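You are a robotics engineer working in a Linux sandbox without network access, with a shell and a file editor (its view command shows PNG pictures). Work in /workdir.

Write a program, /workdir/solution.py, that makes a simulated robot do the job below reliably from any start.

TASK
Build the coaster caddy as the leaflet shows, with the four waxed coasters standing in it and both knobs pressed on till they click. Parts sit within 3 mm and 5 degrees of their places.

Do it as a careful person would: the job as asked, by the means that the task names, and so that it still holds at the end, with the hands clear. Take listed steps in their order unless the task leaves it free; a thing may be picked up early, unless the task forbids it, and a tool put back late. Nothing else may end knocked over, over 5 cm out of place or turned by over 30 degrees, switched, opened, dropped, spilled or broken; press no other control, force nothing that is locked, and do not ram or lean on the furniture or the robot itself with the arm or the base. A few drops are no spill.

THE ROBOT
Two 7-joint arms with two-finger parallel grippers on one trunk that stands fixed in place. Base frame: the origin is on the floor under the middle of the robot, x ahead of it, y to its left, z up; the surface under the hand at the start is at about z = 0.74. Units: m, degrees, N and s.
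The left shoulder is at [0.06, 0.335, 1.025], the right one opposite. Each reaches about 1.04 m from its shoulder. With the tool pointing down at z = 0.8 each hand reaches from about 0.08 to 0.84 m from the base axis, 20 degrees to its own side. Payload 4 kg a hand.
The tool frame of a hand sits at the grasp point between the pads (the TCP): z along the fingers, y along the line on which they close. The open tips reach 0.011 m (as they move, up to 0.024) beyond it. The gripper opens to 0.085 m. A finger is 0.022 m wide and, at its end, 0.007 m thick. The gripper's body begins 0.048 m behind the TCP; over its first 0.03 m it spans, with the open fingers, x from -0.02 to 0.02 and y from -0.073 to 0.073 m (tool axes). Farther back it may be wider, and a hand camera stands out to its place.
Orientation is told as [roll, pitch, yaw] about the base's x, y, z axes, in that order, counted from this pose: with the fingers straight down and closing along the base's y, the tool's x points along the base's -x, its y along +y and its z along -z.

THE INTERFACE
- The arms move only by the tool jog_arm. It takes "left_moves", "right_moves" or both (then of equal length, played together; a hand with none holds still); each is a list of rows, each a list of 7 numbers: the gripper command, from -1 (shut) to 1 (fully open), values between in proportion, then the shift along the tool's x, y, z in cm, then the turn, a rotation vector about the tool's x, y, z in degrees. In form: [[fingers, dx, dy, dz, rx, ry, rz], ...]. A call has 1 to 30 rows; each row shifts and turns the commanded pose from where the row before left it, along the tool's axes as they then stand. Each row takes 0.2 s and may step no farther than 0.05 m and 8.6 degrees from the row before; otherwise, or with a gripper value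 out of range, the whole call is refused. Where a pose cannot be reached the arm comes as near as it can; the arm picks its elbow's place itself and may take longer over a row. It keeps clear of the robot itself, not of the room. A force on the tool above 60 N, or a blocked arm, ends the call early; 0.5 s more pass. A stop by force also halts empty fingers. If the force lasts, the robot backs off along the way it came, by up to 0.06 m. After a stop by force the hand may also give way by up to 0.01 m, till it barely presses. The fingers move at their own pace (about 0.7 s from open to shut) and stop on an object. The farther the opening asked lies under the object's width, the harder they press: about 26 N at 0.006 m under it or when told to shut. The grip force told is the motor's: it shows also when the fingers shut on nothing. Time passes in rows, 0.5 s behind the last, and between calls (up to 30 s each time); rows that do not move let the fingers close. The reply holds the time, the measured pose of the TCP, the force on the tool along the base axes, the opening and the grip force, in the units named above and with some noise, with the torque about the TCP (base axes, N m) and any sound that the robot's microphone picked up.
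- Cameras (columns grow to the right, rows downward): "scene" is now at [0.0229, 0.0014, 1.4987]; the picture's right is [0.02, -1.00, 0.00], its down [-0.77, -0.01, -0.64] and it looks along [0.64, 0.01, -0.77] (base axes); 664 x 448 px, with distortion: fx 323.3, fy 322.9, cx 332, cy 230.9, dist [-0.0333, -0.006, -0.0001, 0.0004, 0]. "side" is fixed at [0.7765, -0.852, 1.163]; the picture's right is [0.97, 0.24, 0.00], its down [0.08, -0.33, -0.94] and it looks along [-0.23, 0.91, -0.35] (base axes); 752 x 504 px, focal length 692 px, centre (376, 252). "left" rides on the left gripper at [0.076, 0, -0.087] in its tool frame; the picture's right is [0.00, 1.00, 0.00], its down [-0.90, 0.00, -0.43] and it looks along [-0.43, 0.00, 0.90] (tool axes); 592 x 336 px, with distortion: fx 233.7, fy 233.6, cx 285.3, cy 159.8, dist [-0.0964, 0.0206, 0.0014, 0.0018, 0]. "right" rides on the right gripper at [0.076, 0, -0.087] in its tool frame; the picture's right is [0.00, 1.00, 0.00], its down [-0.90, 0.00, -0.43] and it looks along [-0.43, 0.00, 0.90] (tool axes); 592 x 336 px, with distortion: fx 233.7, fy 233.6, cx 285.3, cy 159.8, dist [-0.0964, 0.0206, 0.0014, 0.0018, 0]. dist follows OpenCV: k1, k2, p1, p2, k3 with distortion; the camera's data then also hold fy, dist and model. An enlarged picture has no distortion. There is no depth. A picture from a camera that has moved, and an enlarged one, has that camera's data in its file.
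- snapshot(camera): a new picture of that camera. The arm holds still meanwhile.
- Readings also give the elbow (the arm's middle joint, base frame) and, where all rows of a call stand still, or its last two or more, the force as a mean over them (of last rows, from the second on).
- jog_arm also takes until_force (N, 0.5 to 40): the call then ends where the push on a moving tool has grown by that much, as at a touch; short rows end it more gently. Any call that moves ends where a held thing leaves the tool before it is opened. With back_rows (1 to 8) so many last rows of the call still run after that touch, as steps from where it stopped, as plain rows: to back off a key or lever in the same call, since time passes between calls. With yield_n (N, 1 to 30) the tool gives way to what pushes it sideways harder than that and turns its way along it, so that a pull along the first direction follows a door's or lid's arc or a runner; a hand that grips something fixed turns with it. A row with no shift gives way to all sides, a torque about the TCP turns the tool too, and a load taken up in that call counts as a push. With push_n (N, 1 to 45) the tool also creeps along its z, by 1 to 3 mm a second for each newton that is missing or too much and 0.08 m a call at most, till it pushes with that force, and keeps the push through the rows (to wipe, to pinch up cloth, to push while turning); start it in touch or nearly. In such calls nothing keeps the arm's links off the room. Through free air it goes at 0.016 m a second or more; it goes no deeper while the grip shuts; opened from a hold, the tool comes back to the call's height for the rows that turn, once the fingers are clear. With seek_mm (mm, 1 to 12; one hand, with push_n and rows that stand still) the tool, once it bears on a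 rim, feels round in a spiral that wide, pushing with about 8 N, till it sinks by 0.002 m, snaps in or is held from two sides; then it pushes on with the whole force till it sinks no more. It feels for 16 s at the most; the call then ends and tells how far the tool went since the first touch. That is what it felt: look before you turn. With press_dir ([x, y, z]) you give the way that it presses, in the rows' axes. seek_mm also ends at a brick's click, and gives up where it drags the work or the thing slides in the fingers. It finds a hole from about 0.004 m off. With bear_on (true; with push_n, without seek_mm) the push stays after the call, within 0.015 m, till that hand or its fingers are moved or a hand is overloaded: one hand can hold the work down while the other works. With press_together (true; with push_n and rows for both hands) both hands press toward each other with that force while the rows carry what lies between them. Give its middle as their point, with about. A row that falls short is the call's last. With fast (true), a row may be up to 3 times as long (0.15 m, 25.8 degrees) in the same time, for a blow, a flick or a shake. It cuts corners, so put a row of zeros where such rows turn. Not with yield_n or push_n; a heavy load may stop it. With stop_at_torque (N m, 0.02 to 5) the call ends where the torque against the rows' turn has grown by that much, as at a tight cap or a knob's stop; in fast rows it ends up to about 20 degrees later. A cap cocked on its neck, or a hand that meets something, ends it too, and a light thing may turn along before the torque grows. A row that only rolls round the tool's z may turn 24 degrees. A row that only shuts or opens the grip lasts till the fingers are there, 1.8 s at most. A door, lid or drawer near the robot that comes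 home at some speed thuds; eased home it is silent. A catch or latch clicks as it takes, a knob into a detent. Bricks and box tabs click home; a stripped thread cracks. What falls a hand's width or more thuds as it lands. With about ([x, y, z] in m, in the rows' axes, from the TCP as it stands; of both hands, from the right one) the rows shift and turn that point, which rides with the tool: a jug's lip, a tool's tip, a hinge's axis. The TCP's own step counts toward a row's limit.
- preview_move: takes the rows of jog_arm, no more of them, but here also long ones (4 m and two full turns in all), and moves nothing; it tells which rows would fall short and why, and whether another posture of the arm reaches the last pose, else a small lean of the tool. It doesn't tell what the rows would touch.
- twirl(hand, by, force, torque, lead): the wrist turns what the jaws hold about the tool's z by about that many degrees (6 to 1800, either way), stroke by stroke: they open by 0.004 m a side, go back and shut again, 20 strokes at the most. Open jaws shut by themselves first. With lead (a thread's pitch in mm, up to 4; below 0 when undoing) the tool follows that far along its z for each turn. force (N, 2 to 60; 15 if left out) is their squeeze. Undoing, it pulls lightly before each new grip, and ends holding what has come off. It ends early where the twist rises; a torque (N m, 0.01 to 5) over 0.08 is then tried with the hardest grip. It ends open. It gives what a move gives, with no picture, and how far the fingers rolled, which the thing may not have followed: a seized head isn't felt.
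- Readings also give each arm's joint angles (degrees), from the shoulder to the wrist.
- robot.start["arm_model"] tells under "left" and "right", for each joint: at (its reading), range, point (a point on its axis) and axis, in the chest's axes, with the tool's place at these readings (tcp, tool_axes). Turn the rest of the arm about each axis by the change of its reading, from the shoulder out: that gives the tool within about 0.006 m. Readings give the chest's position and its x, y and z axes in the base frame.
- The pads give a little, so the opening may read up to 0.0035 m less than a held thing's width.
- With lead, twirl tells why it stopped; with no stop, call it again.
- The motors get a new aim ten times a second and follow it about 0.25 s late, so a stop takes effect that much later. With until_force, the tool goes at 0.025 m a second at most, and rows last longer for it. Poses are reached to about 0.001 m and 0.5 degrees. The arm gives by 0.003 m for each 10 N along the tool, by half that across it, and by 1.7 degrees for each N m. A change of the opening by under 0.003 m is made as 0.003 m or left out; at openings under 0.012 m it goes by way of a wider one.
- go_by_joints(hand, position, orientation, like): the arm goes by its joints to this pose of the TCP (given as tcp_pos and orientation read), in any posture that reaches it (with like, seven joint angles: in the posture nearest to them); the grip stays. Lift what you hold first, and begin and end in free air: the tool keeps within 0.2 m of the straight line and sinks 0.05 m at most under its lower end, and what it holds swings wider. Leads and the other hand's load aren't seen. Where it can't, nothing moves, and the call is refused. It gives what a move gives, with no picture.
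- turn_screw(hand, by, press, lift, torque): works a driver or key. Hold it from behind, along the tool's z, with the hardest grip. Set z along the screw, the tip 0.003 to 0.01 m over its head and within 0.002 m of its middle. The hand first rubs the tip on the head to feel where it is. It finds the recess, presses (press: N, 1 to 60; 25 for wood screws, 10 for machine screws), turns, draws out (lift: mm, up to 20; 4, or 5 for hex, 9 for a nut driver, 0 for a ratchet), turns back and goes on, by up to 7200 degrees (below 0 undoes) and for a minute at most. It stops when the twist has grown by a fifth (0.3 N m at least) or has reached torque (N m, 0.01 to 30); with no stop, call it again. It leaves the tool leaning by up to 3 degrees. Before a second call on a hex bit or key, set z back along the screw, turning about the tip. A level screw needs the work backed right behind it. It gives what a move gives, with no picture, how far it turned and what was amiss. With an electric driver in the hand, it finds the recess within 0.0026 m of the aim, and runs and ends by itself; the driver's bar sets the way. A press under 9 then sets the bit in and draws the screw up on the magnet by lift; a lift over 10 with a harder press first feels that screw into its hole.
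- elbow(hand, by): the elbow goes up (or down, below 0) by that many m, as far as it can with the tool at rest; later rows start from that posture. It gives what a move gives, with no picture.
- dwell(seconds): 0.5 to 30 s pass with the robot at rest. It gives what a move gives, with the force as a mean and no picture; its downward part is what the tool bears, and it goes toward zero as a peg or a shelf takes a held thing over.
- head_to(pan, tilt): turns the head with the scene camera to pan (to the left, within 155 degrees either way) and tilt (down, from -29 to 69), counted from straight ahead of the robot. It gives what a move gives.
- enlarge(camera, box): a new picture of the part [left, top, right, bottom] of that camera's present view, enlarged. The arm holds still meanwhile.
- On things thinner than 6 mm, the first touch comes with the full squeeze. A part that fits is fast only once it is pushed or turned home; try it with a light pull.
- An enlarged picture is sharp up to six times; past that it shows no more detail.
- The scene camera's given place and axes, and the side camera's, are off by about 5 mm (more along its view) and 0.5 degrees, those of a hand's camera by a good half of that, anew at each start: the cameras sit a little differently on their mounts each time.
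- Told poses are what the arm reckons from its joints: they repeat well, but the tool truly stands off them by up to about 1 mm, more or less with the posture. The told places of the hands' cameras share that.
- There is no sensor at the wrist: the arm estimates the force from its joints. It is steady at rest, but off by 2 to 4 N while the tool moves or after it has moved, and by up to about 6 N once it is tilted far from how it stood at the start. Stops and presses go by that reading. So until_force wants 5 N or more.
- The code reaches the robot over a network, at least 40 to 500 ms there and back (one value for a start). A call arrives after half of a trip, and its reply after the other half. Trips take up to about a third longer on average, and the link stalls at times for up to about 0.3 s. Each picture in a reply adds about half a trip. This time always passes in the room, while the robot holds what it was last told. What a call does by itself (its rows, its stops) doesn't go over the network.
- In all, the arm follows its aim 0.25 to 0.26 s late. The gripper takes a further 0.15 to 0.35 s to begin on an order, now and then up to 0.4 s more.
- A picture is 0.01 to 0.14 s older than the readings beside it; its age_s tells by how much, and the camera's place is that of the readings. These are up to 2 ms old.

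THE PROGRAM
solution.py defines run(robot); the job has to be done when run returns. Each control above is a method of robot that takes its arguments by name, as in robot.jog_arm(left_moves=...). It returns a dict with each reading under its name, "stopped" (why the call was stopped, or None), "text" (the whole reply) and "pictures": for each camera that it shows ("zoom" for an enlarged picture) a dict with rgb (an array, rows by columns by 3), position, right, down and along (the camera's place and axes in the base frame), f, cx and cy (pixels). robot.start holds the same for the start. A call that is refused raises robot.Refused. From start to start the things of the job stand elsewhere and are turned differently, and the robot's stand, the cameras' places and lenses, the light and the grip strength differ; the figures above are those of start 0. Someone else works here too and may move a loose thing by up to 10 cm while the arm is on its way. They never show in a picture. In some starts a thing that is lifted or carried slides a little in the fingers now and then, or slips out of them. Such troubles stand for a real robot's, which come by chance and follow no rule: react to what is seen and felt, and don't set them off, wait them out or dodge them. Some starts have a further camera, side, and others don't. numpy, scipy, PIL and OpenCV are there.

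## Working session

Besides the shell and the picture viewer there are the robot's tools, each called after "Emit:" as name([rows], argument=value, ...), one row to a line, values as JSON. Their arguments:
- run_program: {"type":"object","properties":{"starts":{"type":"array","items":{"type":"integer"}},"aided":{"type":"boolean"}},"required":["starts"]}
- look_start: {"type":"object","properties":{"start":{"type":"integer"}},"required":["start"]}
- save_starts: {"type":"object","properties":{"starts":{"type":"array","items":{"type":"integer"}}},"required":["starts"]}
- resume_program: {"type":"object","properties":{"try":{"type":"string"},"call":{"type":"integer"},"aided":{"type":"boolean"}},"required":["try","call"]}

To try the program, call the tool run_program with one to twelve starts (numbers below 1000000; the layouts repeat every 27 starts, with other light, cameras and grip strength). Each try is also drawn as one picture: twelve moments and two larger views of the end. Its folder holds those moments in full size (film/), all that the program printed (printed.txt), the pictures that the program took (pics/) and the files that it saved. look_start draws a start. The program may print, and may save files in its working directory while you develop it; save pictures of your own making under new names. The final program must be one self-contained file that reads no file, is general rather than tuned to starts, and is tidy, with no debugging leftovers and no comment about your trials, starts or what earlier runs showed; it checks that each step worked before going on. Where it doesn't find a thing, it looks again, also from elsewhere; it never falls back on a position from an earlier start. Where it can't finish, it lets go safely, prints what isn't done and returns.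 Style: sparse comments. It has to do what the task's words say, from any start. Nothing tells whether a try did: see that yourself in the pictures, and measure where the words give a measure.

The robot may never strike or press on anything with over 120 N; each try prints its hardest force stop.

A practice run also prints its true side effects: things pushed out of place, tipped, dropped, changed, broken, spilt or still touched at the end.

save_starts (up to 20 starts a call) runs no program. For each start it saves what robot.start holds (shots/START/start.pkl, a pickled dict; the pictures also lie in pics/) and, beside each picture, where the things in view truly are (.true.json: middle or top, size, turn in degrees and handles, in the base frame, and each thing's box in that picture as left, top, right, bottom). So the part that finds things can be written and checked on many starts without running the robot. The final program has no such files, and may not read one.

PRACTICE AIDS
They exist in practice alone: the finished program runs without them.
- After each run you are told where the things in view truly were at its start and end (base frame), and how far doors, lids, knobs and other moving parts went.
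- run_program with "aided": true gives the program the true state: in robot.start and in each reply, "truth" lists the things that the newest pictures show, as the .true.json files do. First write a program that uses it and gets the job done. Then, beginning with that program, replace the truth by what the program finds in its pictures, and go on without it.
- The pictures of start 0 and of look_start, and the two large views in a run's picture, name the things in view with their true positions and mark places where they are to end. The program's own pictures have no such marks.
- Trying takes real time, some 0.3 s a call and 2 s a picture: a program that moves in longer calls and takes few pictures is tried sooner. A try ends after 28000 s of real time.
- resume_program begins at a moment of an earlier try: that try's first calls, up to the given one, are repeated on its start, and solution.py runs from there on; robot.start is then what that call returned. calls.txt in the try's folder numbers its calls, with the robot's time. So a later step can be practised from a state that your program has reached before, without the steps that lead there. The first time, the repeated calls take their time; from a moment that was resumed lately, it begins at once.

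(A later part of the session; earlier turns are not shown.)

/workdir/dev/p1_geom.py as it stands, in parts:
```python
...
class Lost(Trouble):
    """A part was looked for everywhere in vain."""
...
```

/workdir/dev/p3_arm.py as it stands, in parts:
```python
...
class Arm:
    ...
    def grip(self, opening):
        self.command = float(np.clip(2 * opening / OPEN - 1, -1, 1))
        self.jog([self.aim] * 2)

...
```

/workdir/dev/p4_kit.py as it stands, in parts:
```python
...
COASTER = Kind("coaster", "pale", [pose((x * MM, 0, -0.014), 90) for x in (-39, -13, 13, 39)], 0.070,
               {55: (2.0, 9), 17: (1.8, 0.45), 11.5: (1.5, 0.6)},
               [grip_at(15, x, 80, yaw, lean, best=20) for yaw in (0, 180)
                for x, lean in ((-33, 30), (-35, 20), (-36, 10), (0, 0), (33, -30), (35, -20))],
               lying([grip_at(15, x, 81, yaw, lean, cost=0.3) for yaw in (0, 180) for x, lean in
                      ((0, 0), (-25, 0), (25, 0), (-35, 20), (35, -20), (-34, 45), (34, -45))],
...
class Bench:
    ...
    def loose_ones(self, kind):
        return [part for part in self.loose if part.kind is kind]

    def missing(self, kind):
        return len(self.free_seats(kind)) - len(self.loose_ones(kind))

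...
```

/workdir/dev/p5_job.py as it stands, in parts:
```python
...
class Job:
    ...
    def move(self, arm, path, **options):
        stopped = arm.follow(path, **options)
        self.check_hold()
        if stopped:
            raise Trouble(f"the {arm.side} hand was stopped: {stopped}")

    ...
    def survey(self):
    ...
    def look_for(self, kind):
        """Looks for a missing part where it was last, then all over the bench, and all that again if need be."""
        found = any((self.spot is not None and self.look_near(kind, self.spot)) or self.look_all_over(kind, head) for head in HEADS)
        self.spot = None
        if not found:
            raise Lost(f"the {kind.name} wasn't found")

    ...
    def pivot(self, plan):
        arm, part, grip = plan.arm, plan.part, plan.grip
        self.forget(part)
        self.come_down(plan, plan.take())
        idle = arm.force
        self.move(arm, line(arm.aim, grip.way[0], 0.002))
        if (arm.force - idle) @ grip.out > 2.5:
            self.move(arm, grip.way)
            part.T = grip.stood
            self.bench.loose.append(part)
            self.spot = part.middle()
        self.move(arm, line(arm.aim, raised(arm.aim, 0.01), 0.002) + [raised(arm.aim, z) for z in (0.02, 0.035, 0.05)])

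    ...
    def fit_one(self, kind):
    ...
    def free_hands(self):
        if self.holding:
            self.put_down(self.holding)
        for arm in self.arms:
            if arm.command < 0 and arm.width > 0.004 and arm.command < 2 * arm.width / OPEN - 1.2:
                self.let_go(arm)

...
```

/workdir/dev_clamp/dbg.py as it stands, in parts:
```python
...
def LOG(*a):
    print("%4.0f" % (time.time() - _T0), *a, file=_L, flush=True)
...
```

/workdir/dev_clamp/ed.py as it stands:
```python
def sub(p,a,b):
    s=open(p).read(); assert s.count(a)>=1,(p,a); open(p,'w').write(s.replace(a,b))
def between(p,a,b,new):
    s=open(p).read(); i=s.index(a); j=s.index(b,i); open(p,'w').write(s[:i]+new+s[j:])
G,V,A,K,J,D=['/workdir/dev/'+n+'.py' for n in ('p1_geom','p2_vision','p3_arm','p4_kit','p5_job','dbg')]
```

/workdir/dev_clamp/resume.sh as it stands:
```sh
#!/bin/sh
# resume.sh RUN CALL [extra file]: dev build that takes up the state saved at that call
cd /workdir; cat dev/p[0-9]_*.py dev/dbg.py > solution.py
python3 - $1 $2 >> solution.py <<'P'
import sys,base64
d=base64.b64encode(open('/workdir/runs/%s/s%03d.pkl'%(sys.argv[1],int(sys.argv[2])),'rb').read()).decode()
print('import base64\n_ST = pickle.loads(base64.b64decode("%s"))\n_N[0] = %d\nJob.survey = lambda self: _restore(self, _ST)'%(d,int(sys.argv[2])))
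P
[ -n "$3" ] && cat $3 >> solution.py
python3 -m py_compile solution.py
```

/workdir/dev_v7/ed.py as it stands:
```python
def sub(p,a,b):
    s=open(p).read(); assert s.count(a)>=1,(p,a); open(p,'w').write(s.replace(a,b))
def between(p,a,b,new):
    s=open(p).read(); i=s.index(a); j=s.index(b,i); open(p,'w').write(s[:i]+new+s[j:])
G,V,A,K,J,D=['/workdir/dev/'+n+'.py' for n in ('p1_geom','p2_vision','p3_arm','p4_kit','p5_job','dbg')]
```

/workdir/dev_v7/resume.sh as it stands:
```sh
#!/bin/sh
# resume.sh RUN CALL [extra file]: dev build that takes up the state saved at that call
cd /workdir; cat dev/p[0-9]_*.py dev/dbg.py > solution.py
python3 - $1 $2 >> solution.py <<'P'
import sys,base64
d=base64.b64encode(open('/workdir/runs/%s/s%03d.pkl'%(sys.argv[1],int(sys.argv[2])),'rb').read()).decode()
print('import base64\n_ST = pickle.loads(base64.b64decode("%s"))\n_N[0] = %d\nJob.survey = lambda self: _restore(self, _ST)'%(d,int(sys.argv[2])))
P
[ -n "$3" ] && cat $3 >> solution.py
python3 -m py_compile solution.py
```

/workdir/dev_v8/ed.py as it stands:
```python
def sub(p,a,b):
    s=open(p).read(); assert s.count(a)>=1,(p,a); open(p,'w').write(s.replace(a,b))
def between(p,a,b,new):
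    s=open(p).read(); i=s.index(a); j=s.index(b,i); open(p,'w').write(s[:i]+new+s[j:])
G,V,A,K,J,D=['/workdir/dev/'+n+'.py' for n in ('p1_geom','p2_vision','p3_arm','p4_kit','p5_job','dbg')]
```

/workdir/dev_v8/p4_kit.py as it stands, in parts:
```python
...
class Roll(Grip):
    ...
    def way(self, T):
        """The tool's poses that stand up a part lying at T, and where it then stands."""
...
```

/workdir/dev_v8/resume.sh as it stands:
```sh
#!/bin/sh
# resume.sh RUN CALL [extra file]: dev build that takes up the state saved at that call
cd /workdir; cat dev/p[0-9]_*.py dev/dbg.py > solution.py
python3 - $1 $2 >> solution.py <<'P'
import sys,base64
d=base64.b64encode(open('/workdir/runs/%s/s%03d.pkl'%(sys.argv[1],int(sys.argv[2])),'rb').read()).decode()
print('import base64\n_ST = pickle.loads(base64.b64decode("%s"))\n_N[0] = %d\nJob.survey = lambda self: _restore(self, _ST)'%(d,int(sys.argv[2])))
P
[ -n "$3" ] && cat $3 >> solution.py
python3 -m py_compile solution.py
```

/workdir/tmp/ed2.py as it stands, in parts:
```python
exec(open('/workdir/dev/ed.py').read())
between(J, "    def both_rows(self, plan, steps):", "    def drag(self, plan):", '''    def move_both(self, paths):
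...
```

```bash
cd /workdir && grep -v "    fit\|      true" runs/055_start92/log.txt | cut -c1-260 | head -90
```

```text
   1 STATE at call 90
  27   #91 preview every row is in reach
  27 PLAN rail Grip left cost 0.82 part (377.4 110.5 745.0 | [90.  -0.  87.1]) grip (-40.0 21.0 11.0 | [ 90.   0. 180.]) rock 0 seat False 0.0
  28   #92 preview every row is in reach
  28   #93 t174 l 1  [0.371, 0.1682, 0.9367] [-0.1, -30.0, -71.1] F [0.5, -0.1, 1.4] w 0.0852 J [ -7   8 -11 131 -46  38 -77]  
  30   #94 t176 l 6  [0.3863, 0.0705, 0.8387] [-0.1, 0.0, -92.8] F [1.5, 0.4, 2.0] w 0.0852 J [  37   30   -1  109    1   41 -126]  
  32   #96 snapshot left
  34   #97 t179 l 4  [0.3856, 0.0699, 0.839] [0.0, -0.1, -92.7] F [0.1, 1.1, 1.2] w 0.0384 J [  37   30   -1  109    1   40 -126]  
  37   #98 t183 l 15 {'until_force': 10} [0.3857, 0.0699, 0.766] [0.0, -0.1, -92.7] F [-0.5, 1.1, 1.9] w 0.0384 J [  38   39    0  112    0   29 -126]  
  39   #99 t184 l 2  [0.3856, 0.0699, 0.7663] [0.0, -0.1, -92.7] F [-0.6, 1.4, 2.1] w 0.022 J [  38   39    0  112    0   29 -126]  
  41   #101 snapshot left
  46   #102 preview every row is in reach
  51   #103 t191 l 15  [0.3271, 0.1447, 0.7962] [0.1, -0.3, -89.1] F [1.3, 0.5, 0.4] w 0.022 J [  35   28    1  128   -1   23 -124]  
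  56   #104 t195 l 21 {'until_force': 6} [0.3275, 0.1452, 0.7665] [0.1, -0.2, -89.2] F [-0.2, 0.7, 3.8] w 0.022 J [  35   33    1  130   -2   17 -123] STOP stopped in row 17 (left hand): F
  59   #105 t197 l 2  [0.3275, 0.1452, 0.7666] [0.0, -0.2, -89.2] F [-0.5, -0.1, 2.1] w 0.0341 J [  35   33    1  130   -2   17 -123]  
  62   #106 t200 l 9  [0.3276, 0.1452, 0.8363] [0.1, -0.2, -89.2] F [0.2, 0.0, 0.7] w 0.0341 J [  36   22    2  126   -2   31 -123]  
  62 STATE at call 106
  69   #107 preview every row is in reach
  69 PLAN rail Grip left cost 0.53 part (327.2 185.5 745.0 | [90.   0.  90.7]) grip (-4.4 22.1 11.0 | [-90.   0.  12.]) rock 0 seat False 0.0
  69   #108 preview every row is in reach
  70   #109 t204 l 1  [0.3277, 0.1452, 0.8361] [0.1, -0.2, -89.2] F [0.2, 0.2, 0.9] w 0.0341 J [  36   22    2  126   -2   31 -123]  
  76   #110 t210 l 26  [0.3386, 0.1809, 0.8267] [0.0, -12.1, 90.7] F [-0.3, -0.4, 1.3] w 0.0852 J [  8  34 -41 121  41  50  12]  
  79   #112 snapshot left
  81   #113 t214 l 5  [0.3278, 0.1813, 0.8267] [0.0, -12.2, 90.8] F [1.6, 0.5, 0.1] w 0.038 J [  9  33 -41 123  41  49  11]  
  84   #114 t217 l 12 {'until_force': 10} [0.3278, 0.1816, 0.7671] [0.0, -12.2, 90.8] F [0.1, -0.8, 2.6] w 0.038 J [ 15  41 -33 125  50  40   2]  
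  86   #115 t218 l 2  [0.3277, 0.1816, 0.7671] [0.1, -11.7, 90.8] F [0.5, 1.1, 1.6] w 0.022 J [ 14  41 -33 125  50  40   2]  
  89   #117 snapshot left
  96   #118 preview every row is in reach
 107   #119 t228 l 27  [0.353, -0.0252, 0.7975] [0.1, -11.9, 145.9] F [-1.6, 1.2, 1.6] w 0.022 J [ 32  49 -29  89  20  59 -32]  
 116   #120 t234 l 24  [0.4697, -0.2674, 0.8054] [0.3, -11.8, -90.3] F [-1.5, 0.8, 1.6] w 0.022 J [  53   63    3   46  -11   61 -138]  
 121   #121 t237 l 26 {'until_force': 6} [0.4702, -0.2672, 0.7867] [0.0, -11.7, -90.0] F [-0.1, -0.2, 1.9] w 0.022 J [  53   65    3   46  -11   60 -138] STOP stopped in row 14 (left hand): F
 123   #122 t239 l 2  [0.4702, -0.2674, 0.7872] [0.0, -11.7, -90.0] F [-0.3, 0.0, 2.0] w 0.0341 J [  53   65    3   46  -11   60 -138]  
 126   #123 t241 l 9  [0.4704, -0.2672, 0.8577] [0.1, -11.7, -90.0] F [-0.9, 0.7, 0.0] w 0.0341 J [  53   61    3   42  -11   68 -139]  
 126 STATE at call 123
 127   #124 preview every row is in reach
 127 PLAN rail Pivot left cost 0.15 part (470.7 -271.3 745.0 | [ 90.  -0. -90.]) grip (-52.5 22.5 43.6 | [  0. -86. -90.]) rock 0 seat False 0.0
 128   #125 preview every row is in reach
 129   #126 t244 l 1  [0.4704, -0.2672, 0.8574] [0.0, -11.7, -90.0] F [-0.7, 0.8, -0.3] w 0.0341 J [  53   61    3   42  -11   68 -139]  
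 131   #127 t247 l 14  [0.4266, -0.2188, 0.8296] [0.0, 3.8, -179.9] F [0.2, -0.6, 1.9] w 0.0848 J [ 54  58  -8  53  11  68 -63]  
 134   #129 snapshot left
 137   #130 t250 l 4  [0.4276, -0.2196, 0.8304] [0.1, 3.9, -176.6] F [0.4, 0.6, 0.3] w 0.0 J [ 55  58  -7  52  10  68 -66]  
 139   #131 t254 l 13 {'until_force': 10} [0.4275, -0.2194, 0.7676] [0.1, 3.9, -176.6] F [-0.4, 1.2, 3.0] w 0.0 J [ 55  62  -6  55  10  61 -66]  
 143   #132 t257 l 12  [0.4422, -0.2197, 0.7682] [-0.2, 3.1, 179.8] F [-11.5, 3.8, 3.4] w 0.0 J [ 54  64  -8  52  11  64 -61]  
 152   #133 t263 l 27  [0.4681, -0.2198, 0.7853] [0.6, 4.7, -179.8] F [-4.7, 0.5, 6.7] w 0.0 J [ 52  64  -7  48  11  65 -60]  
 154   #134 t264 l 1  [0.4662, -0.2201, 0.7851] [0.1, 4.7, -179.8] F [-0.3, -2.2, 11.6] w 0.0 J [ 52  64  -9  48  13  66 -61]  
 157   #135 t266 l 8  [0.465, -0.2173, 0.8262] [-0.4, 4.4, -179.8] F [-0.2, 1.4, -0.7] w 0.0 J [ 52  62  -9  46  12  71 -60]  
 157 STATE at call 135
 161   #136 preview every row is in reach
 162   #137 t268 l 1  [0.4649, -0.2171, 0.8339] [-0.4, 4.4, -179.8] F [-0.3, 0.1, -0.5] w 0.0 J [ 52  61  -9  45  12  72 -60]  
 168   #138 t275 l 27  [0.2449, 0.6011, 1.0345] [-0.3, 0.6, 140.7] F [0.1, -0.4, -0.3] w 0.0848 J [-41   4  17 105  -2  71  98]  
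 170   #139 t277 l 6  [0.1325, 0.7503, 1.0808] [0.0, -0.2, 129.8] F [-0.7, 0.2, 1.3] w 0.0848 J [-60  16  28  82  -8  83 138]  
 171   #140 preview every row is in reach
 171 PLAN rail Grip right cost 1.65 part (474.7 -271.3 740.0 | [  0.   0. -90.]) grip (0.0 0.0 29.0 | [0. 0. 0.]) rock 0 seat (0.0 55.0 16.0 | [  0.   0. 180.]) 0
 172   #141 preview every row is in reach
 173   #142 t279 r 1  [0.1304, -0.7498, 1.0799] [-0.1, 0.0, -129.8] F [1.2, 0.8, -1.1] w 0.0848 J [-44  20  53  83 -16  85 147]  
 178   #143 t283 r 19  [0.4731, -0.2703, 0.8415] [0.1, 0.0, -89.9] F [-0.2, 0.2, 0.1] w 0.0848 J [ 21  31  18 110 -14  42  95]  
 180   #145 snapshot right
 182   #146 t286 r 4  [0.4721, -0.2713, 0.8423] [0.0, 0.0, -89.8] F [0.7, 1.0, -0.4] w 0.026 J [ 21  30  18 110 -14  42  96]  
 185   #147 t290 r 15 {'until_force': 10} [0.472, -0.2715, 0.7682] [0.0, -0.1, -89.8] F [0.2, -0.9, 0.1] w 0.026 J [ 17  39  14 113 -17  30  98]  
 187   #148 t292 r 2  [0.4719, -0.2714, 0.7683] [0.0, 0.0, -89.8] F [0.2, -0.9, 0.2] w 0.01 J [ 17  39  14 113 -17  30  98]  
 191   #150 snapshot right
 191 NOTE pushes [(1, '(475.4 -65.2 808.9 | [  0.   12.  -90.6])'), (-1, '(477.5 125.0 811.0 | [  0.    0.  -90.6])')]
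 201   #151 t299 r 27  [0.4251, -0.0612, 0.7979] [0.1, 0.0, -90.3] F [0.3, -0.5, -1.0] w 0.01 J [ 48  39  18 104 -17  39  69]  
 204   #152 t302 r 10  [0.4664, 0.0286, 0.8512] [0.0, 0.0, -90.8] F [0.1, 0.3, -0.4] w 0.01 J [ 53  43  20  83 -16  57  60]  
 206   #153 t304 r 4 {'until_force': 9} [0.4763, 0.0289, 0.8422] [0.0, 0.0, -90.6] F [-0.5, 0.4, -0.2] w 0.01 J [ 52  44  20  81 -17  57  62]  
 209   #155 snapshot right
 209     held [ 1 ] weight 2.03
 209       HELD true-believed [-0.5 -0.5 -0.8] tilt 0 rel [ 0.2  0.8 -0.8]
 212   #156 t307 r 7 {'until_force': 7} [0.4777, 0.0281, 0.8275] [0.0, 0.0, -90.7] F [-0.1, 0.4, -0.5] w 0.01 J [ 52  46  20  82 -17  55  62]  
 212       at [-0.14 -0.32] h 15.2
 217   #157 t311 r 19 {'until_force': 7} [0.4783, 0.0286, 0.8126] [0.0, 0.0, -90.6] F [-0.5, -0.5, 0.1] w 0.01 J [ 51  47  19  82 -17  54  62] STOP stopped in row 18 (right hand): F
 217       at [-0.64  0.27] h 0.3
 220   #158 t313 r 2  [0.4783, 0.0285, 0.8126] [0.0, 0.0, -90.7] F [-0.5, -0.3, -0.5] w 0.022 J [ 51  47  19  82 -17  54  62]  
 221   #159 t315 r 9  [0.4779, 0.0278, 0.8822] [0.0, 0.0, -90.7] F [0.7, -0.8, -1.6] w 0.022 J [ 52  41  20  79 -15  62  60]  
 222   #160 preview every row is in reach
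 223   #161 t317 r 4  [0.4779, 0.0279, 0.9505] [0.0, 0.0, -90.7] F [-0.5, -0.9, -1.0] w 0.022 J [ 52  38  21  72 -14  72  59]  
 225   #162 t318 r 4  [0.4753, -0.0755, 0.9699] [0.0, 12.0, -90.4] F [0.5, 0.0, 0.3] w 0.0 J [ 38  25  19  92 -22  62  79]  
 226   #163 t320 r 2  [0.4757, -0.0756, 0.9694] [-0.1, 11.8, -90.5] F [0.8, 0.0, -0.8] w 0.0 J [ 38  25  19  92 -22  62  79]  
 229   #164 t323 r 12  [0.4753, -0.0761, 0.844] [-0.2, 11.8, -90.5] F [-0.2, 0.3, -0.6] w 0.0 J [ 34  35  15 102 -28  44  88]  
 231   #165 t325 r 7 {'until_force': 10} [0.4757, -0.0761, 0.8198] [-0.1, 11.8, -90.5] F [0.1, 0.0, 0.7] w 0.0 J [ 33  37  13 103 -30  40  90]  
 234   #166 t328 r 13 {'until_force': 9} [0.4758, -0.0658, 0.8091] [-0.1, 11.8, -90.5] F [0.9, -2.1, 0.3] w 0.0 J [ 34  39  12 102 -30  39  89]  
 238   #167 t330 r 9  [0.4754, -0.076, 0.8598] [0.0, 11.8, -90.4] F [0.5, -1.5, -1.6] w 0.0 J [ 35  33  16 101 -28  46  87]  
 238   #168 preview every row is in reach
 240   #169 t332 r 6  [0.4755, -0.0767, 0.9661] [0.0, 11.8, -90.5] F [0.6, -0.4, -0.9] w 0.0 J [ 36  25  18  92 -21  61  78]  
 242   #170 t334 r 4  [0.4787, 0.0314, 0.9558] [0.0, 0.1, -90.6] F [0.2, -1.0, 0.0] w 0.0 J [ 52  38  21  71 -13  73  58]  
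 243   #171 t335 r 2  [0.4784, 0.0313, 0.9569] [0.0, 0.1, -90.6] F [0.7, -1.2, -0.9] w 0.0 J [ 52  38  21  71 -13  73  58]  
 245   #172 t338 r 10  [0.4784, 0.0317, 0.8552] [0.0, 0.2, -90.7] F [0.1, -0.1, 0.1] w 0.0 J [ 51  44  19  80 -16  59  60]  
 247   #173 t340 r 7 {'until_force': 10} [0.4781, 0.0321, 0.8305] [0.0, 0.1, -90.6] F [1.1, -0.4, -0.1] w 0.0 J [ 51  46  18  81 -16  56  61]  
 250   #174 t343 r 12 {'until_force': 7} [0.4783, 0.0313, 0.8224] [0.0, 0.1, -90.6] F [0.8, -0.1, 0.6] w 0.0 J [ 51  46  18  82 -16  55  61] STOP stopped in row 12 (right hand): F
 250 NOTE proud 0.4
```

View /workdir/runs/055_start92/film.png

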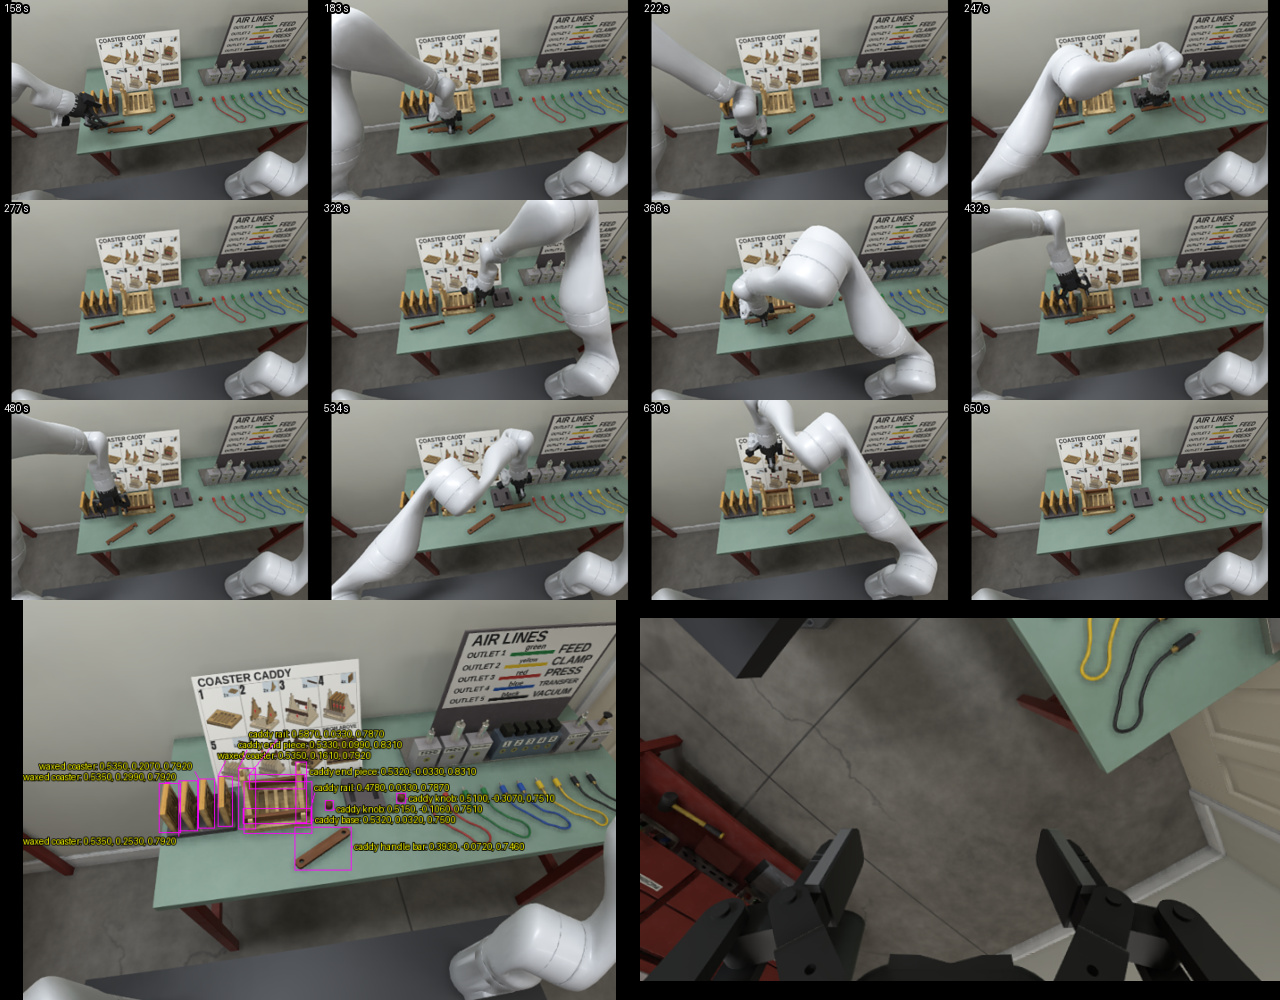

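```bash
cd /workdir && grep -n "PLAN\|TROUBLE\|LOCATED\|truth\|STATE\|NOTE proud" runs/055_start92/log.txt | cut -c1-260; grep -v "    fit\|      true" runs/055_start92/log.txt | cut -c1-230 | grep -A14 "PLAN rail Pivot" | tail -22
```

```text
1:   1 STATE at call 90
3:  27 PLAN rail Grip left cost 0.82 part (377.4 110.5 745.0 | [90.  -0.  87.1]) grip (-40.0 21.0 11.0 | [ 90.   0. 180.]) rock 0 seat False 0.0
22:  62 STATE at call 106
24:  69 PLAN rail Grip left cost 0.53 part (327.2 185.5 745.0 | [90.   0.  90.7]) grip (-4.4 22.1 11.0 | [-90.   0.  12.]) rock 0 seat False 0.0
43: 126 STATE at call 123
45: 127 PLAN rail Pivot left cost 0.15 part (470.7 -271.3 745.0 | [ 90.  -0. -90.]) grip (-52.5 22.5 43.6 | [  0. -86. -90.]) rock 0 seat False 0.0
64: 157 STATE at call 135
70: 171 PLAN rail Grip right cost 1.65 part (474.7 -271.3 740.0 | [  0.   0. -90.]) grip (0.0 0.0 29.0 | [0. 0. 0.]) rock 0 seat (0.0 55.0 16.0 | [  0.   0. 180.]) 0
113: 250 NOTE proud 0.4
121: 253 STATE at call 176
123: 256 PLAN rail Grip right cost 1.47 part (421.6 196.4 740.0 | [ 0.   0.  95.2]) grip (0.0 0.0 30.9 | [  0.   0. 180.]) rock 9 seat (0.0 -55.0 16.0 | [0. 0. 0.]) 0
139: 281 TROUBLE the rail slipped out
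170: 350 LOCATED rail True loose [('(436.4 125.7 745.0 | [90.   0.  93.4])', array([447.3, 126.4, 745. ]))] fitted 3
171: 350       truth [([0.478, 0.033, 0.787], 89.0, 0), ([0.448, 0.127, 0.745], -86.0, 90)]
172: 350 STATE at call 217
174: 375 PLAN rail Drag left cost -0.11 part (436.4 125.7 745.0 | [90.   0.  93.4]) grip (-0.0 21.2 11.0 | [  90.  -75. -180.]) rock 0 seat False 0.0
217: 447 LOCATED rail True loose [('(359.0 120.4 745.0 | [ 90.   0. 119.])', array([368.6, 125.7, 745. ]))] fitted 3
218: 447       truth [([0.478, 0.033, 0.787], 89.0, 0), ([0.369, 0.125, 0.745], -61.0, 90)]
219: 447 STATE at call 253
221: 457 PLAN rail Grip left cost 0.43 part (359.0 120.4 745.0 | [ 90.   0. 119.]) grip (-4.4 22.1 11.0 | [-90.   0.  12.]) rock 0 seat False 0.0
239: 501 STATE at call 270
241: 503 PLAN rail Pivot left cost 0.13 part (470.7 -271.3 745.0 | [ 90.  -0. -90.]) grip (-52.5 22.5 43.6 | [  0. -86. -90.]) rock 0 seat False 0.0
261: 528 STATE at call 282
267: 542 PLAN rail Grip right cost 1.74 part (474.7 -271.3 740.0 | [  0.   0. -90.]) grip (0.0 0.0 29.0 | [0. 0. 0.]) rock 0 seat (0.0 -55.0 16.0 | [  0.   0. 180.]) 0
310: 620 NOTE proud 0.3
319: 623 TROUBLE enough
 154   #134 t264 l 1  [0.4662, -0.2201, 0.7851] [0.1, 4.7, -179.8] F [-0.3, -2.2, 11.6] w 0.0 J [ 52  64  -9  48  13  66 -61]  
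 157   #135 t266 l 8  [0.465, -0.2173, 0.8262] [-0.4, 4.4, -179.8] F [-0.2, 1.4, -0.7] w 0.0 J [ 52  62  -9  46  12  71 -60]  
 157 STATE at call 135
 161   #136 preview every row is in reach
 162   #137 t268 l 1  [0.4649, -0.2171, 0.8339] [-0.4, 4.4, -179.8] F [-0.3, 0.1, -0.5] w 0.0 J [ 52  61  -9  45  12  72 -60]  
 168   #138 t275 l 27  [0.2449, 0.6011, 1.0345] [-0.3, 0.6, 140.7] F [0.1, -0.4, -0.3] w 0.0848 J [-41   4  17 105  -2  71  98]  
--
 503 PLAN rail Pivot left cost 0.13 part (470.7 -271.3 745.0 | [ 90.  -0. -90.]) grip (-52.5 22.5 43.6 | [  0. -86. -90.]) rock 0 seat False 0.0
 504   #272 preview every row is in reach
 505   #273 t536 l 1  [0.4702, -0.2668, 0.8546] [0.1, -12.1, -90.2] F [-1.1, -0.3, 0.7] w 0.0341 J [  61   62   26   44  -33   70 -130]  
 508   #274 t539 l 14  [0.4264, -0.2185, 0.8285] [0.1, 3.9, -179.8] F [-1.1, -0.1, 0.3] w 0.0848 J [ 63  58  14  54  -9  67 -52]  
 510   #276 snapshot left
 512   #277 t542 l 4  [0.4299, -0.2178, 0.83] [0.1, 3.9, -176.2] F [-0.5, 0.0, 1.1] w 0.0 J [ 63  58  15  53 -10  68 -56]  
 515   #278 t546 l 13 {'until_force': 10} [0.4294, -0.2181, 0.7676] [0.1, 3.8, -176.2] F [-1.1, 0.0, 3.1] w 0.0 J [ 63  62  14  56 -10  61 -56]  
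 518   #279 t549 l 11  [0.4422, -0.2191, 0.7668] [-0.3, 3.2, -179.9] F [-12.1, 3.9, 5.0] w 0.0 J [ 61  64  13  52 -10  63 -51]  
 525   #280 t555 l 27  [0.4687, -0.22, 0.7853] [0.3, 4.7, 179.7] F [-4.0, 1.3, 4.9] w 0.0 J [ 60  64  13  48  -9  66 -50]  
 526   #281 t556 l 1  [0.4671, -0.2198, 0.785] [0.8, 4.6, -179.8] F [0.1, -0.8, 9.2] w 0.0 J [ 60  63  13  50  -9  65 -50]  
 528   #282 t558 l 9  [0.4641, -0.218, 0.8263] [0.1, 4.2, -179.8] F [0.2, 0.2, 0.4] w 0.0 J [ 60  61  13  47  -9  70 -51]  
 528 STATE at call 282
 532   #283 preview every row is in reach
 533   #284 t561 l 1  [0.4643, -0.2179, 0.8352] [0.1, 4.2, -179.8] F [-1.3, -0.9, -1.3] w 0.0 J [ 60  60  13  46  -9  71 -51]  
 539   #285 t568 l 27  [0.2435, 0.5995, 1.0368] [-0.5, 0.7, 141.0] F [-0.1, -1.0, 1.4] w 0.0852 J [-17   3  43 106  -3  71  99]  
```

```bash
cd /workdir && cat > tmp/ed1.py <<'E'
exec(open('/workdir/dev/ed.py').read())
sub(J,"self.move(arm, grip.way)","self.move(arm, grip.way[1:])")
E
python3 tmp/ed1.py; cat > tmp/e8.py <<'E'
def _b(self):
    self.survey()
    self.spot = np.array([0.39, -0.2, 0.76])
    b = self.bench
    LOG("missing", b.missing(COASTER), len(b.loose_ones(COASTER)))
    keep = self.bench.free_seats
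    n = len(b.fitted)
    _fo = Job.fit_one
    def fo(self, kind):
        if len(b.fitted) > n: raise Lost("enough")
        _fo(self, kind)
    Job.fit_one = fo
    for _ in range(8):
        try:
            self.free_hands()
            if b.missing(COASTER) and self.spot is not None: self.look_for(COASTER)
            self.fit_one(COASTER)
        except Lost: raise
        except self.failures as e: pass
Job.build = _b
E
dev/resume.sh 053_start92 112 tmp/e8.py; grep -n "STATE\|DROP\|TROUBLE" runs/053_start92/log.txt
```

```text
25:  63 STATE at call 112
```

Emit:
resume_program(try="053_start92", call=112, aided=true)

```text
start 92: the program ran to its end; ended at 581 s after 236 calls; force stops 0; side effects: none; picture: runs/056_start92/film.png
truly, at the start (base frame, m): caddy base middle [0.532, 0.032, 0.75], turned -90.0 degrees; waxed coaster middle [0.535, 0.299, 0.792], turned 0.0 degrees; waxed coaster middle [0.535, 0.253, 0.792], turned 0.0 degrees; waxed coaster middle [0.535, 0.207, 0.792], turned 0.0 degrees; waxed coaster middle [0.535, 0.161, 0.792], turned 0.0 degrees; caddy end piece middle [0.535, -0.173, 0.83], turned -90.0 degrees; caddy rail middle [0.372, 0.139, 0.751], turned -92.0 degrees; caddy end piece middle [0.535, -0.237, 0.83], turned -90.0 degrees; caddy rail middle [0.422, 0.196, 0.751], turned -85.0 degrees; caddy handle bar middle [0.393, -0.072, 0.746], turned -61.0 degrees; caddy knob middle [0.51, -0.307, 0.751], turned 37.0 degrees; caddy knob middle [0.515, -0.106, 0.751], turned -90.0 degrees; coaster caddy leaflet middle [0.72, -0.013, 0.873], turned -89.0 degrees; red hose plug middle [0.495, -0.378, 0.747], turned -90.0 degrees; red hose plug middle [0.495, -0.432, 0.747], turned -90.0 degrees
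truly, at the end (base frame, m): caddy base middle [0.532, 0.032, 0.75], turned -90.0 degrees; waxed coaster middle [0.408, -0.201, 0.747], turned 90.0 degrees; waxed coaster middle [0.535, 0.253, 0.792], turned 0.0 degrees; waxed coaster middle [0.535, 0.207, 0.792], turned 0.0 degrees; waxed coaster middle [0.535, 0.161, 0.792], turned 0.0 degrees; caddy end piece middle [0.533, 0.098, 0.831], turned -90.0 degrees; caddy rail middle [0.388, 0.11, 0.745], turned -93.0 degrees; caddy end piece middle [0.532, -0.035, 0.831], turned -90.0 degrees; caddy rail middle [0.422, 0.196, 0.751], turned -85.0 degrees; caddy handle bar middle [0.393, -0.072, 0.746], turned -61.0 degrees; caddy knob middle [0.51, -0.307, 0.751], turned 37.0 degrees; caddy knob middle [0.515, -0.106, 0.751], turned -90.0 degrees
```

```bash
cd /workdir && grep -n "PLAN\|TROUBLE\|LOCATED\|truth\|STATE\|NOTE proud\|missing" runs/056_start92/log.txt | cut -c1-260; grep -v "    fit\|      true" runs/056_start92/log.txt | cut -c1-230 | grep -A14 "PLAN" | head -70
```

```text
1:   0 missing 1 3
26:  41 LOCATED coaster True loose [('(377.4 110.5 745.0 | [90.  -0.  87.1])', array([388.4, 110. , 745. ])), ('(345.9 -215.4 747.5 | [-90.  -0. -92.])', array([ 393.4, -217.1,  747.5]))] fitted 2
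27:  41       truth [([0.392, -0.217, 0.747], 88.0, 0), ([0.535, 0.253, 0.792], 0.0, 90), ([0.535, 0.207, 0.792], 0.0, 90), ([0.535, 0.161, 0.792], 0.0, 90), ([0.72, -0.013, 0.873], -89.0, 0)]
28:  41 STATE at call 137
30:  49 PLAN coaster Drag right cost -0.96 part (345.9 -215.4 747.5 | [-90.  -0. -92.]) grip (0.0 -23.7 47.5 | [90. 30.  0.]) rock 0 seat False 0.0
68: 105 LOCATED coaster True loose [('(377.4 110.5 745.0 | [90.  -0.  87.1])', array([388.4, 110. , 745. ])), ('(378.6 -208.2 747.5 | [-90.   -0.  -90.2])', array([ 426.1, -208.3,  747.5]))] fitted 2
69: 105       truth [([0.426, -0.208, 0.747], 90.0, 0), ([0.535, 0.253, 0.792], 0.0, 90), ([0.535, 0.207, 0.792], 0.0, 90), ([0.535, 0.161, 0.792], 0.0, 90), ([0.72, -0.013, 0.873], -89.0, 0)]
70: 105 STATE at call 173
72: 110 PLAN coaster Pivot right cost 0.36 part (378.6 -208.2 747.5 | [-90.   -0.  -90.2]) grip (-2.6 -23.5 -18.2 | [94.  -0.2  0. ]) rock 0 seat False 0.0
86: 131 STATE at call 184
88: 136 PLAN coaster Grip right cost 2.01 part (472.1 -208.3 740.0 | [ 0.  0. 90.]) grip (43.2 -0.0 102.6 | [  0. -20. 180.]) rock 0 seat (-39.0 0.0 -14.0 | [ 0.  0. 90.]) 2
123: 185 LOCATED coaster True loose [('(377.4 110.5 745.0 | [90.  -0.  87.1])', array([388.4, 110. , 745. ])), ('(409.6 -255.5 747.5 | [-90.   0.   0.])', array([ 409.5, -208. ,  747.5]))] fitted 2
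124: 185       truth [([0.408, -0.208, 0.747], 90.0, 0), ([0.535, 0.253, 0.792], 0.0, 90), ([0.535, 0.207, 0.792], 0.0, 90), ([0.535, 0.161, 0.792], 0.0, 90)]
125: 185 STATE at call 216
127: 192 PLAN coaster Drag right cost -0.97 part (409.6 -255.5 747.5 | [-90.   0.   0.]) grip (0.0 -23.7 47.5 | [ -90.  -30. -180.]) rock 0 seat False 0.0
166: 249 LOCATED coaster True loose [('(377.4 110.5 745.0 | [90.  -0.  87.1])', array([388.4, 110. , 745. ])), ('(380.1 -209.7 747.5 | [-90.  -0. -90.])', array([ 427.6, -209.7,  747.5]))] fitted 2
167: 249       truth [([0.427, -0.21, 0.747], 90.0, 0), ([0.535, 0.253, 0.792], 0.0, 90), ([0.535, 0.207, 0.792], 0.0, 90), ([0.535, 0.161, 0.792], 0.0, 90), ([0.72, -0.013, 0.873], -89.0, 0)]
168: 249 STATE at call 252
170: 254 PLAN coaster Pivot right cost 0.36 part (380.1 -209.7 747.5 | [-90.  -0. -90.]) grip (-3.4 -23.5 -18.2 | [94.  -0.1 -0. ]) rock 0 seat False 0.0
184: 274 STATE at call 263
186: 280 PLAN coaster Grip right cost 2.48 part (472.1 -209.7 740.0 | [ 0.  0. 90.]) grip (-43.2 0.0 102.6 | [  0. -20.   0.]) rock 0 seat (39.0 0.0 -14.0 | [  0.   0. -90.]) 2
228: 342 LOCATED coaster True loose [('(377.8 114.5 745.0 | [90.   0.  87.4])', array([388.8, 114. , 745. ])), ('(456.1 -207.8 747.5 | [-90.   0.  90.])', array([ 408.6, -207.8,  747.5]))] fitted 2
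229: 342       truth [([0.408, -0.208, 0.747], 90.0, 0), ([0.535, 0.253, 0.792], 0.0, 90), ([0.535, 0.207, 0.792], 0.0, 90), ([0.535, 0.161, 0.792], 0.0, 90)]
230: 342 STATE at call 295
232: 351 PLAN coaster Drag right cost -0.96 part (456.1 -207.8 747.5 | [-90.   0.  90.]) grip (0.0 -23.7 47.5 | [ 90. -60.  -0.]) rock 0 seat False 0.0
272: 414 LOCATED coaster True loose [('(377.8 114.5 745.0 | [90.   0.  87.4])', array([388.8, 114. , 745. ])), ('(379.6 -200.9 747.5 | [-90.    0.  -90.2])', array([ 427.1, -201.1,  747.5]))] fitted 2
273: 414       truth [([0.427, -0.201, 0.747], 90.0, 0), ([0.535, 0.253, 0.792], 0.0, 90), ([0.535, 0.207, 0.792], 0.0, 90), ([0.535, 0.161, 0.792], 0.0, 90)]
274: 414 STATE at call 331
276: 419 PLAN coaster Pivot right cost 0.36 part (379.6 -200.9 747.5 | [-90.    0.  -90.2]) grip (2.7 -22.5 -21.6 | [177.  86.  87.]) rock 0 seat False 0.0
  49 PLAN coaster Drag right cost -0.96 part (345.9 -215.4 747.5 | [-90.  -0. -92.]) grip (0.0 -23.7 47.5 | [90. 30.  0.]) rock 0 seat False 0.0
  50   #139 preview every row is in reach
  51   #140 t251 r 1  [0.4032, -0.1314, 0.8809] [-0.1, -29.7, -101.0] F [-1.2, -1.1, 0.1] w 0.0848 J [51 40 13 90 10 74 35]  
  52   #141 t252 r 6  [0.3928, -0.217, 0.8343] [0.0, 0.0, -122.1] F [0.2, -0.1, -0.4] w 0.0848 J [ 26  25  10 122  -8  34  48]  
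  54   #143 snapshot right
  56   #144 t256 r 4  [0.393, -0.2169, 0.8343] [-0.1, 0.0, -122.0] F [0.2, 0.1, -0.4] w 0.0699 J [ 26  25  10 122  -8  34  48]  
  59   #145 t259 r 12 {'until_force': 10} [0.3931, -0.2173, 0.7792] [-0.1, -0.1, -122.0] F [0.0, -0.5, 0.0] w 0.0699 J [ 24  33   7 124 -10  24  50]  
  61   #146 t261 r 9 {'until_force': 5} [0.393, -0.2172, 0.7713] [0.0, 0.0, -122.0] F [-0.8, -0.2, 1.0] w 0.0699 J [ 24  34   7 124 -10  22  50] STOP stopped in row 8 (right hand): F
  64   #147 t264 r 9 {'push_n': 6} [0.4264, -0.2087, 0.7712] [-0.1, 0.0, -120.1] F [-3.1, 0.2, 6.0] w 0.0709 J [ 23  36   7 118  -9  26  51]  
  66   #148 t266 r 6  [0.4271, -0.2087, 0.8083] [0.0, 0.0, -120.1] F [-0.5, -0.7, -1.1] w 0.0699 J [ 24  31   8 117  -8  32  49]  
  67   #149 preview every row is in reach
  67   #150 preview every row is in reach
  68   #151 t268 r 4  [0.4268, -0.2082, 0.8694] [0.0, 0.1, -120.1] F [0.1, -0.1, -0.8] w 0.0699 J [ 25  24   9 113  -5  43  47]  
  72   #152 t272 r 19  [0.456, -0.2718, 0.8685] [0.3, -30.1, 114.8] F [-0.8, -0.9, -0.9] w 0.0848 J [  9  39  30 100 -41  74 -24]  
  74   #154 snapshot right
--
 110 PLAN coaster Pivot right cost 0.36 part (378.6 -208.2 747.5 | [-90.   -0.  -90.2]) grip (-2.6 -23.5 -18.2 | [94.  -0.2  0. ]) rock 0 seat False 0.0
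 110   #175 preview every row is in reach
 111   #176 t304 r 1  [0.4324, -0.1387, 0.8687] [0.4, -30.0, -95.4] F [-0.8, 0.1, -0.3] w 0.0848 J [50 42 13 89 14 71 40]  
 112   #177 t306 r 5  [0.3556, -0.2051, 0.831] [4.1, 0.1, -89.7] F [1.4, -0.5, -0.5] w 0.0848 J [ 26  21   2 131   2  24  65]  
 114   #179 snapshot right
 116   #180 t309 r 4  [0.3568, -0.2061, 0.8308] [3.9, 0.1, -90.2] F [0.1, 0.5, -0.1] w 0.0 J [ 26  21   2 130   2  25  65]  
 119   #181 t312 r 12 {'until_force': 10} [0.3606, -0.2053, 0.7712] [3.9, 0.0, -90.2] F [0.7, 0.4, 0.3] w 0.0 J [ 25  32   2 133   2  12  64]  
 122   #182 t315 r 10  [0.3714, -0.2057, 0.7713] [2.9, -0.1, -89.9] F [-14.6, 1.9, 3.4] w 0.0 J [ 23  32   1 130   2  15  65]  
 129   #183 t321 r 27  [0.4728, -0.2054, 0.8594] [5.3, 0.3, -90.0] F [-1.1, -0.1, 6.4] w 0.0 J [ 18  27   1 110   1  37  72]  
 131   #184 t323 r 8  [0.4714, -0.2054, 0.9063] [5.1, 0.4, -90.1] F [-0.1, -0.7, -1.5] w 0.0 J [ 18  22   1 107   1  46  72]  
 131 STATE at call 184
 136   #185 preview every row is in reach
 136 PLAN coaster Grip right cost 2.01 part (472.1 -208.3 740.0 | [ 0.  0. 90.]) grip (43.2 -0.0 102.6 | [  0. -20. 180.]) rock 0 seat (-39.0 0.0 -14.0 | [ 0.  0. 90.]) 2
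 137   #186 preview every row is in reach
 138   #187 t327 r 1  [0.4716, -0.2055, 0.9062] [5.1, 0.3, -90.1] F [-0.1, -0.4, -1.5] w 0.0 J [ 18  22   1 107   1  46  72]  
 139   #188 t328 r 3  [0.4716, -0.1656, 0.9013] [-0.3, -19.9, -90.1] F [0.4, -0.4, -0.7] w 0.0848 J [37 34  6 91 14 67 51]  
 141   #190 snapshot right
 142   #191 preview every row is in reach
 143   #192 preview every row is in reach
 143   #193 t331 r 1  [0.4717, -0.1651, 0.9125] [-0.3, -19.8, -90.1] F [-1.2, 0.8, -0.3] w 0.0848 J [37 33  6 90 14 68 52]  
 148   #194 t336 r 21  [0.5165, -0.2633, 0.9091] [0.2, -29.6, 128.5] F [-0.3, -0.3, -1.1] w 0.0848 J [ 10  44  28  79 -36  89 -26]  
 150   #196 snapshot right
 150   #197 preview every row is in reach
 151   #198 preview every row is in reach
 152   #199 t339 r 1  [0.5162, -0.2632, 0.9087] [0.2, -29.6, 128.6] F [0.0, -0.2, -1.0] w 0.0848 J [ 10  44  28  79 -36  89 -26]  
 157   #200 t345 r 27  [0.4262, -0.196, 0.922] [13.9, -16.6, -56.1] F [-0.1, -1.8, -0.2] w 0.0848 J [ 34  12   2 124  29  32  70]  
 159   #201 t347 r 5  [0.4069, -0.1824, 0.9083] [-0.1, -29.8, -21.3] F [0.5, 0.7, 1.3] w 0.0848 J [ 47  14   3 130  52  34  71]  
--
 192 PLAN coaster Drag right cost -0.97 part (409.6 -255.5 747.5 | [-90.   0.   0.]) grip (0.0 -23.7 47.5 | [ -90.  -30. -180.]) rock 0 seat False 0.0
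 193   #218 preview every row is in reach
 194   #219 t373 r 1  [0.4471, -0.2735, 0.9088] [0.1, -29.8, 68.9] F [0.9, -1.1, 0.8] w 0.0848 J [ 18  24  44 122 -57  59 -49]  
 197   #220 t377 r 13  [0.4096, -0.2078, 0.8341] [0.2, -0.1, 150.0] F [-0.2, -1.1, -1.2] w 0.0848 J [ 44  30  35 119 -26  39 -23]  
 199   #222 snapshot right
 200   #223 t380 r 4  [0.4085, -0.2077, 0.8346] [0.1, -0.1, 149.9] F [0.9, -0.8, -1.9] w 0.0699 J [ 44  29  35 119 -26  39 -23]  
 203   #224 t383 r 12 {'until_force': 10} [0.408, -0.2074, 0.7792] [0.2, -0.1, 149.8] F [1.0, -0.3, -0.3] w 0.0699 J [ 39  36  28 121 -33  30 -17]  
 205   #225 t385 r 9 {'until_force': 5} [0.4083, -0.2066, 0.7715] [0.1, -0.1, 149.9] F [-0.2, -0.5, 0.5] w 0.0699 J [ 38  37  26 122 -34  29 -16] STOP stopped in row 8 (right hand): F
 207   #226 t387 r 5 {'push_n': 6} [0.4269, -0.2086, 0.7712] [-0.1, 0.0, 149.9] F [-2.1, 0.4, 5.4] w 0.0705 J [ 37  38  27 119 -33  30 -16]  
 209   #227 t389 r 6  [0.4275, -0.2078, 0.8094] [-0.2, 0.0, 149.9] F [0.0, -1.0, -1.0] w 0.0699 J [ 40  34  31 117 -29  36 -20]  
 210   #228 preview every row is in reach
 210   #229 preview every row is in reach
 212   #230 t391 r 4  [0.427, -0.2084, 0.872] [-0.2, 0.1, 149.9] F [0.0, 0.7, -1.1] w 0.0699 J [ 45  26  36 114 -21  46 -26]  
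 214   #231 t393 r 8  [0.4957, -0.1954, 0.8705] [0.1, -30.0, -169.0] F [-1.8, -0.3, -1.8] w 0.0848 J [ 25  53  21  66 -15  94   6]  
 217   #233 snapshot right
--
 254 PLAN coaster Pivot right cost 0.36 part (380.1 -209.7 747.5 | [-90.  -0. -90.]) grip (-3.4 -23.5 -18.2 | [94.  -0.1 -0. ]) rock 0 seat False 0.0
 254   #254 preview every row is in reach
 254   #255 t428 r 1  [0.4394, -0.1748, 0.8829] [-0.2, -15.0, -109.2] F [-0.2, -0.4, -1.3] w 0.0848 J [35 32  8 97  7 62 40]  
 256   #256 t430 r 4  [0.358, -0.2066, 0.8411] [4.2, 0.1, -90.1] F [-0.2, -1.5, -0.5] w 0.0848 J [ 23  20  -1 130   5  27  62]  
 257   #258 snapshot right
 259   #259 t433 r 4  [0.3567, -0.206, 0.8409] [4.0, 0.1, -90.3] F [-0.2, -0.9, -0.6] w 0.0 J [ 23  20  -2 130   4  27  62]  
 262   #260 t436 r 15 {'until_force': 10} [0.3619, -0.2067, 0.7704] [4.0, 0.1, -90.2] F [0.7, -0.3, -0.1] w 0.0 J [ 24  32   0 133   6  12  60]  
 265   #261 t439 r 10  [0.3712, -0.207, 0.7709] [3.0, -0.1, -90.1] F [-14.1, 0.3, 4.0] w 0.0 J [ 22  32  -1 130   7  15  61]  
 271   #262 t445 r 27  [0.473, -0.2052, 0.8593] [5.3, 0.2, -90.0] F [-1.1, 0.4, 6.6] w 0.0 J [ 16  27  -2 110   4  38  69]  
 274   #263 t447 r 8  [0.4721, -0.2055, 0.9065] [5.0, 0.2, -90.1] F [-0.1, -1.4, -2.5] w 0.0 J [ 16  23  -3 107   4  46  70]  
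```

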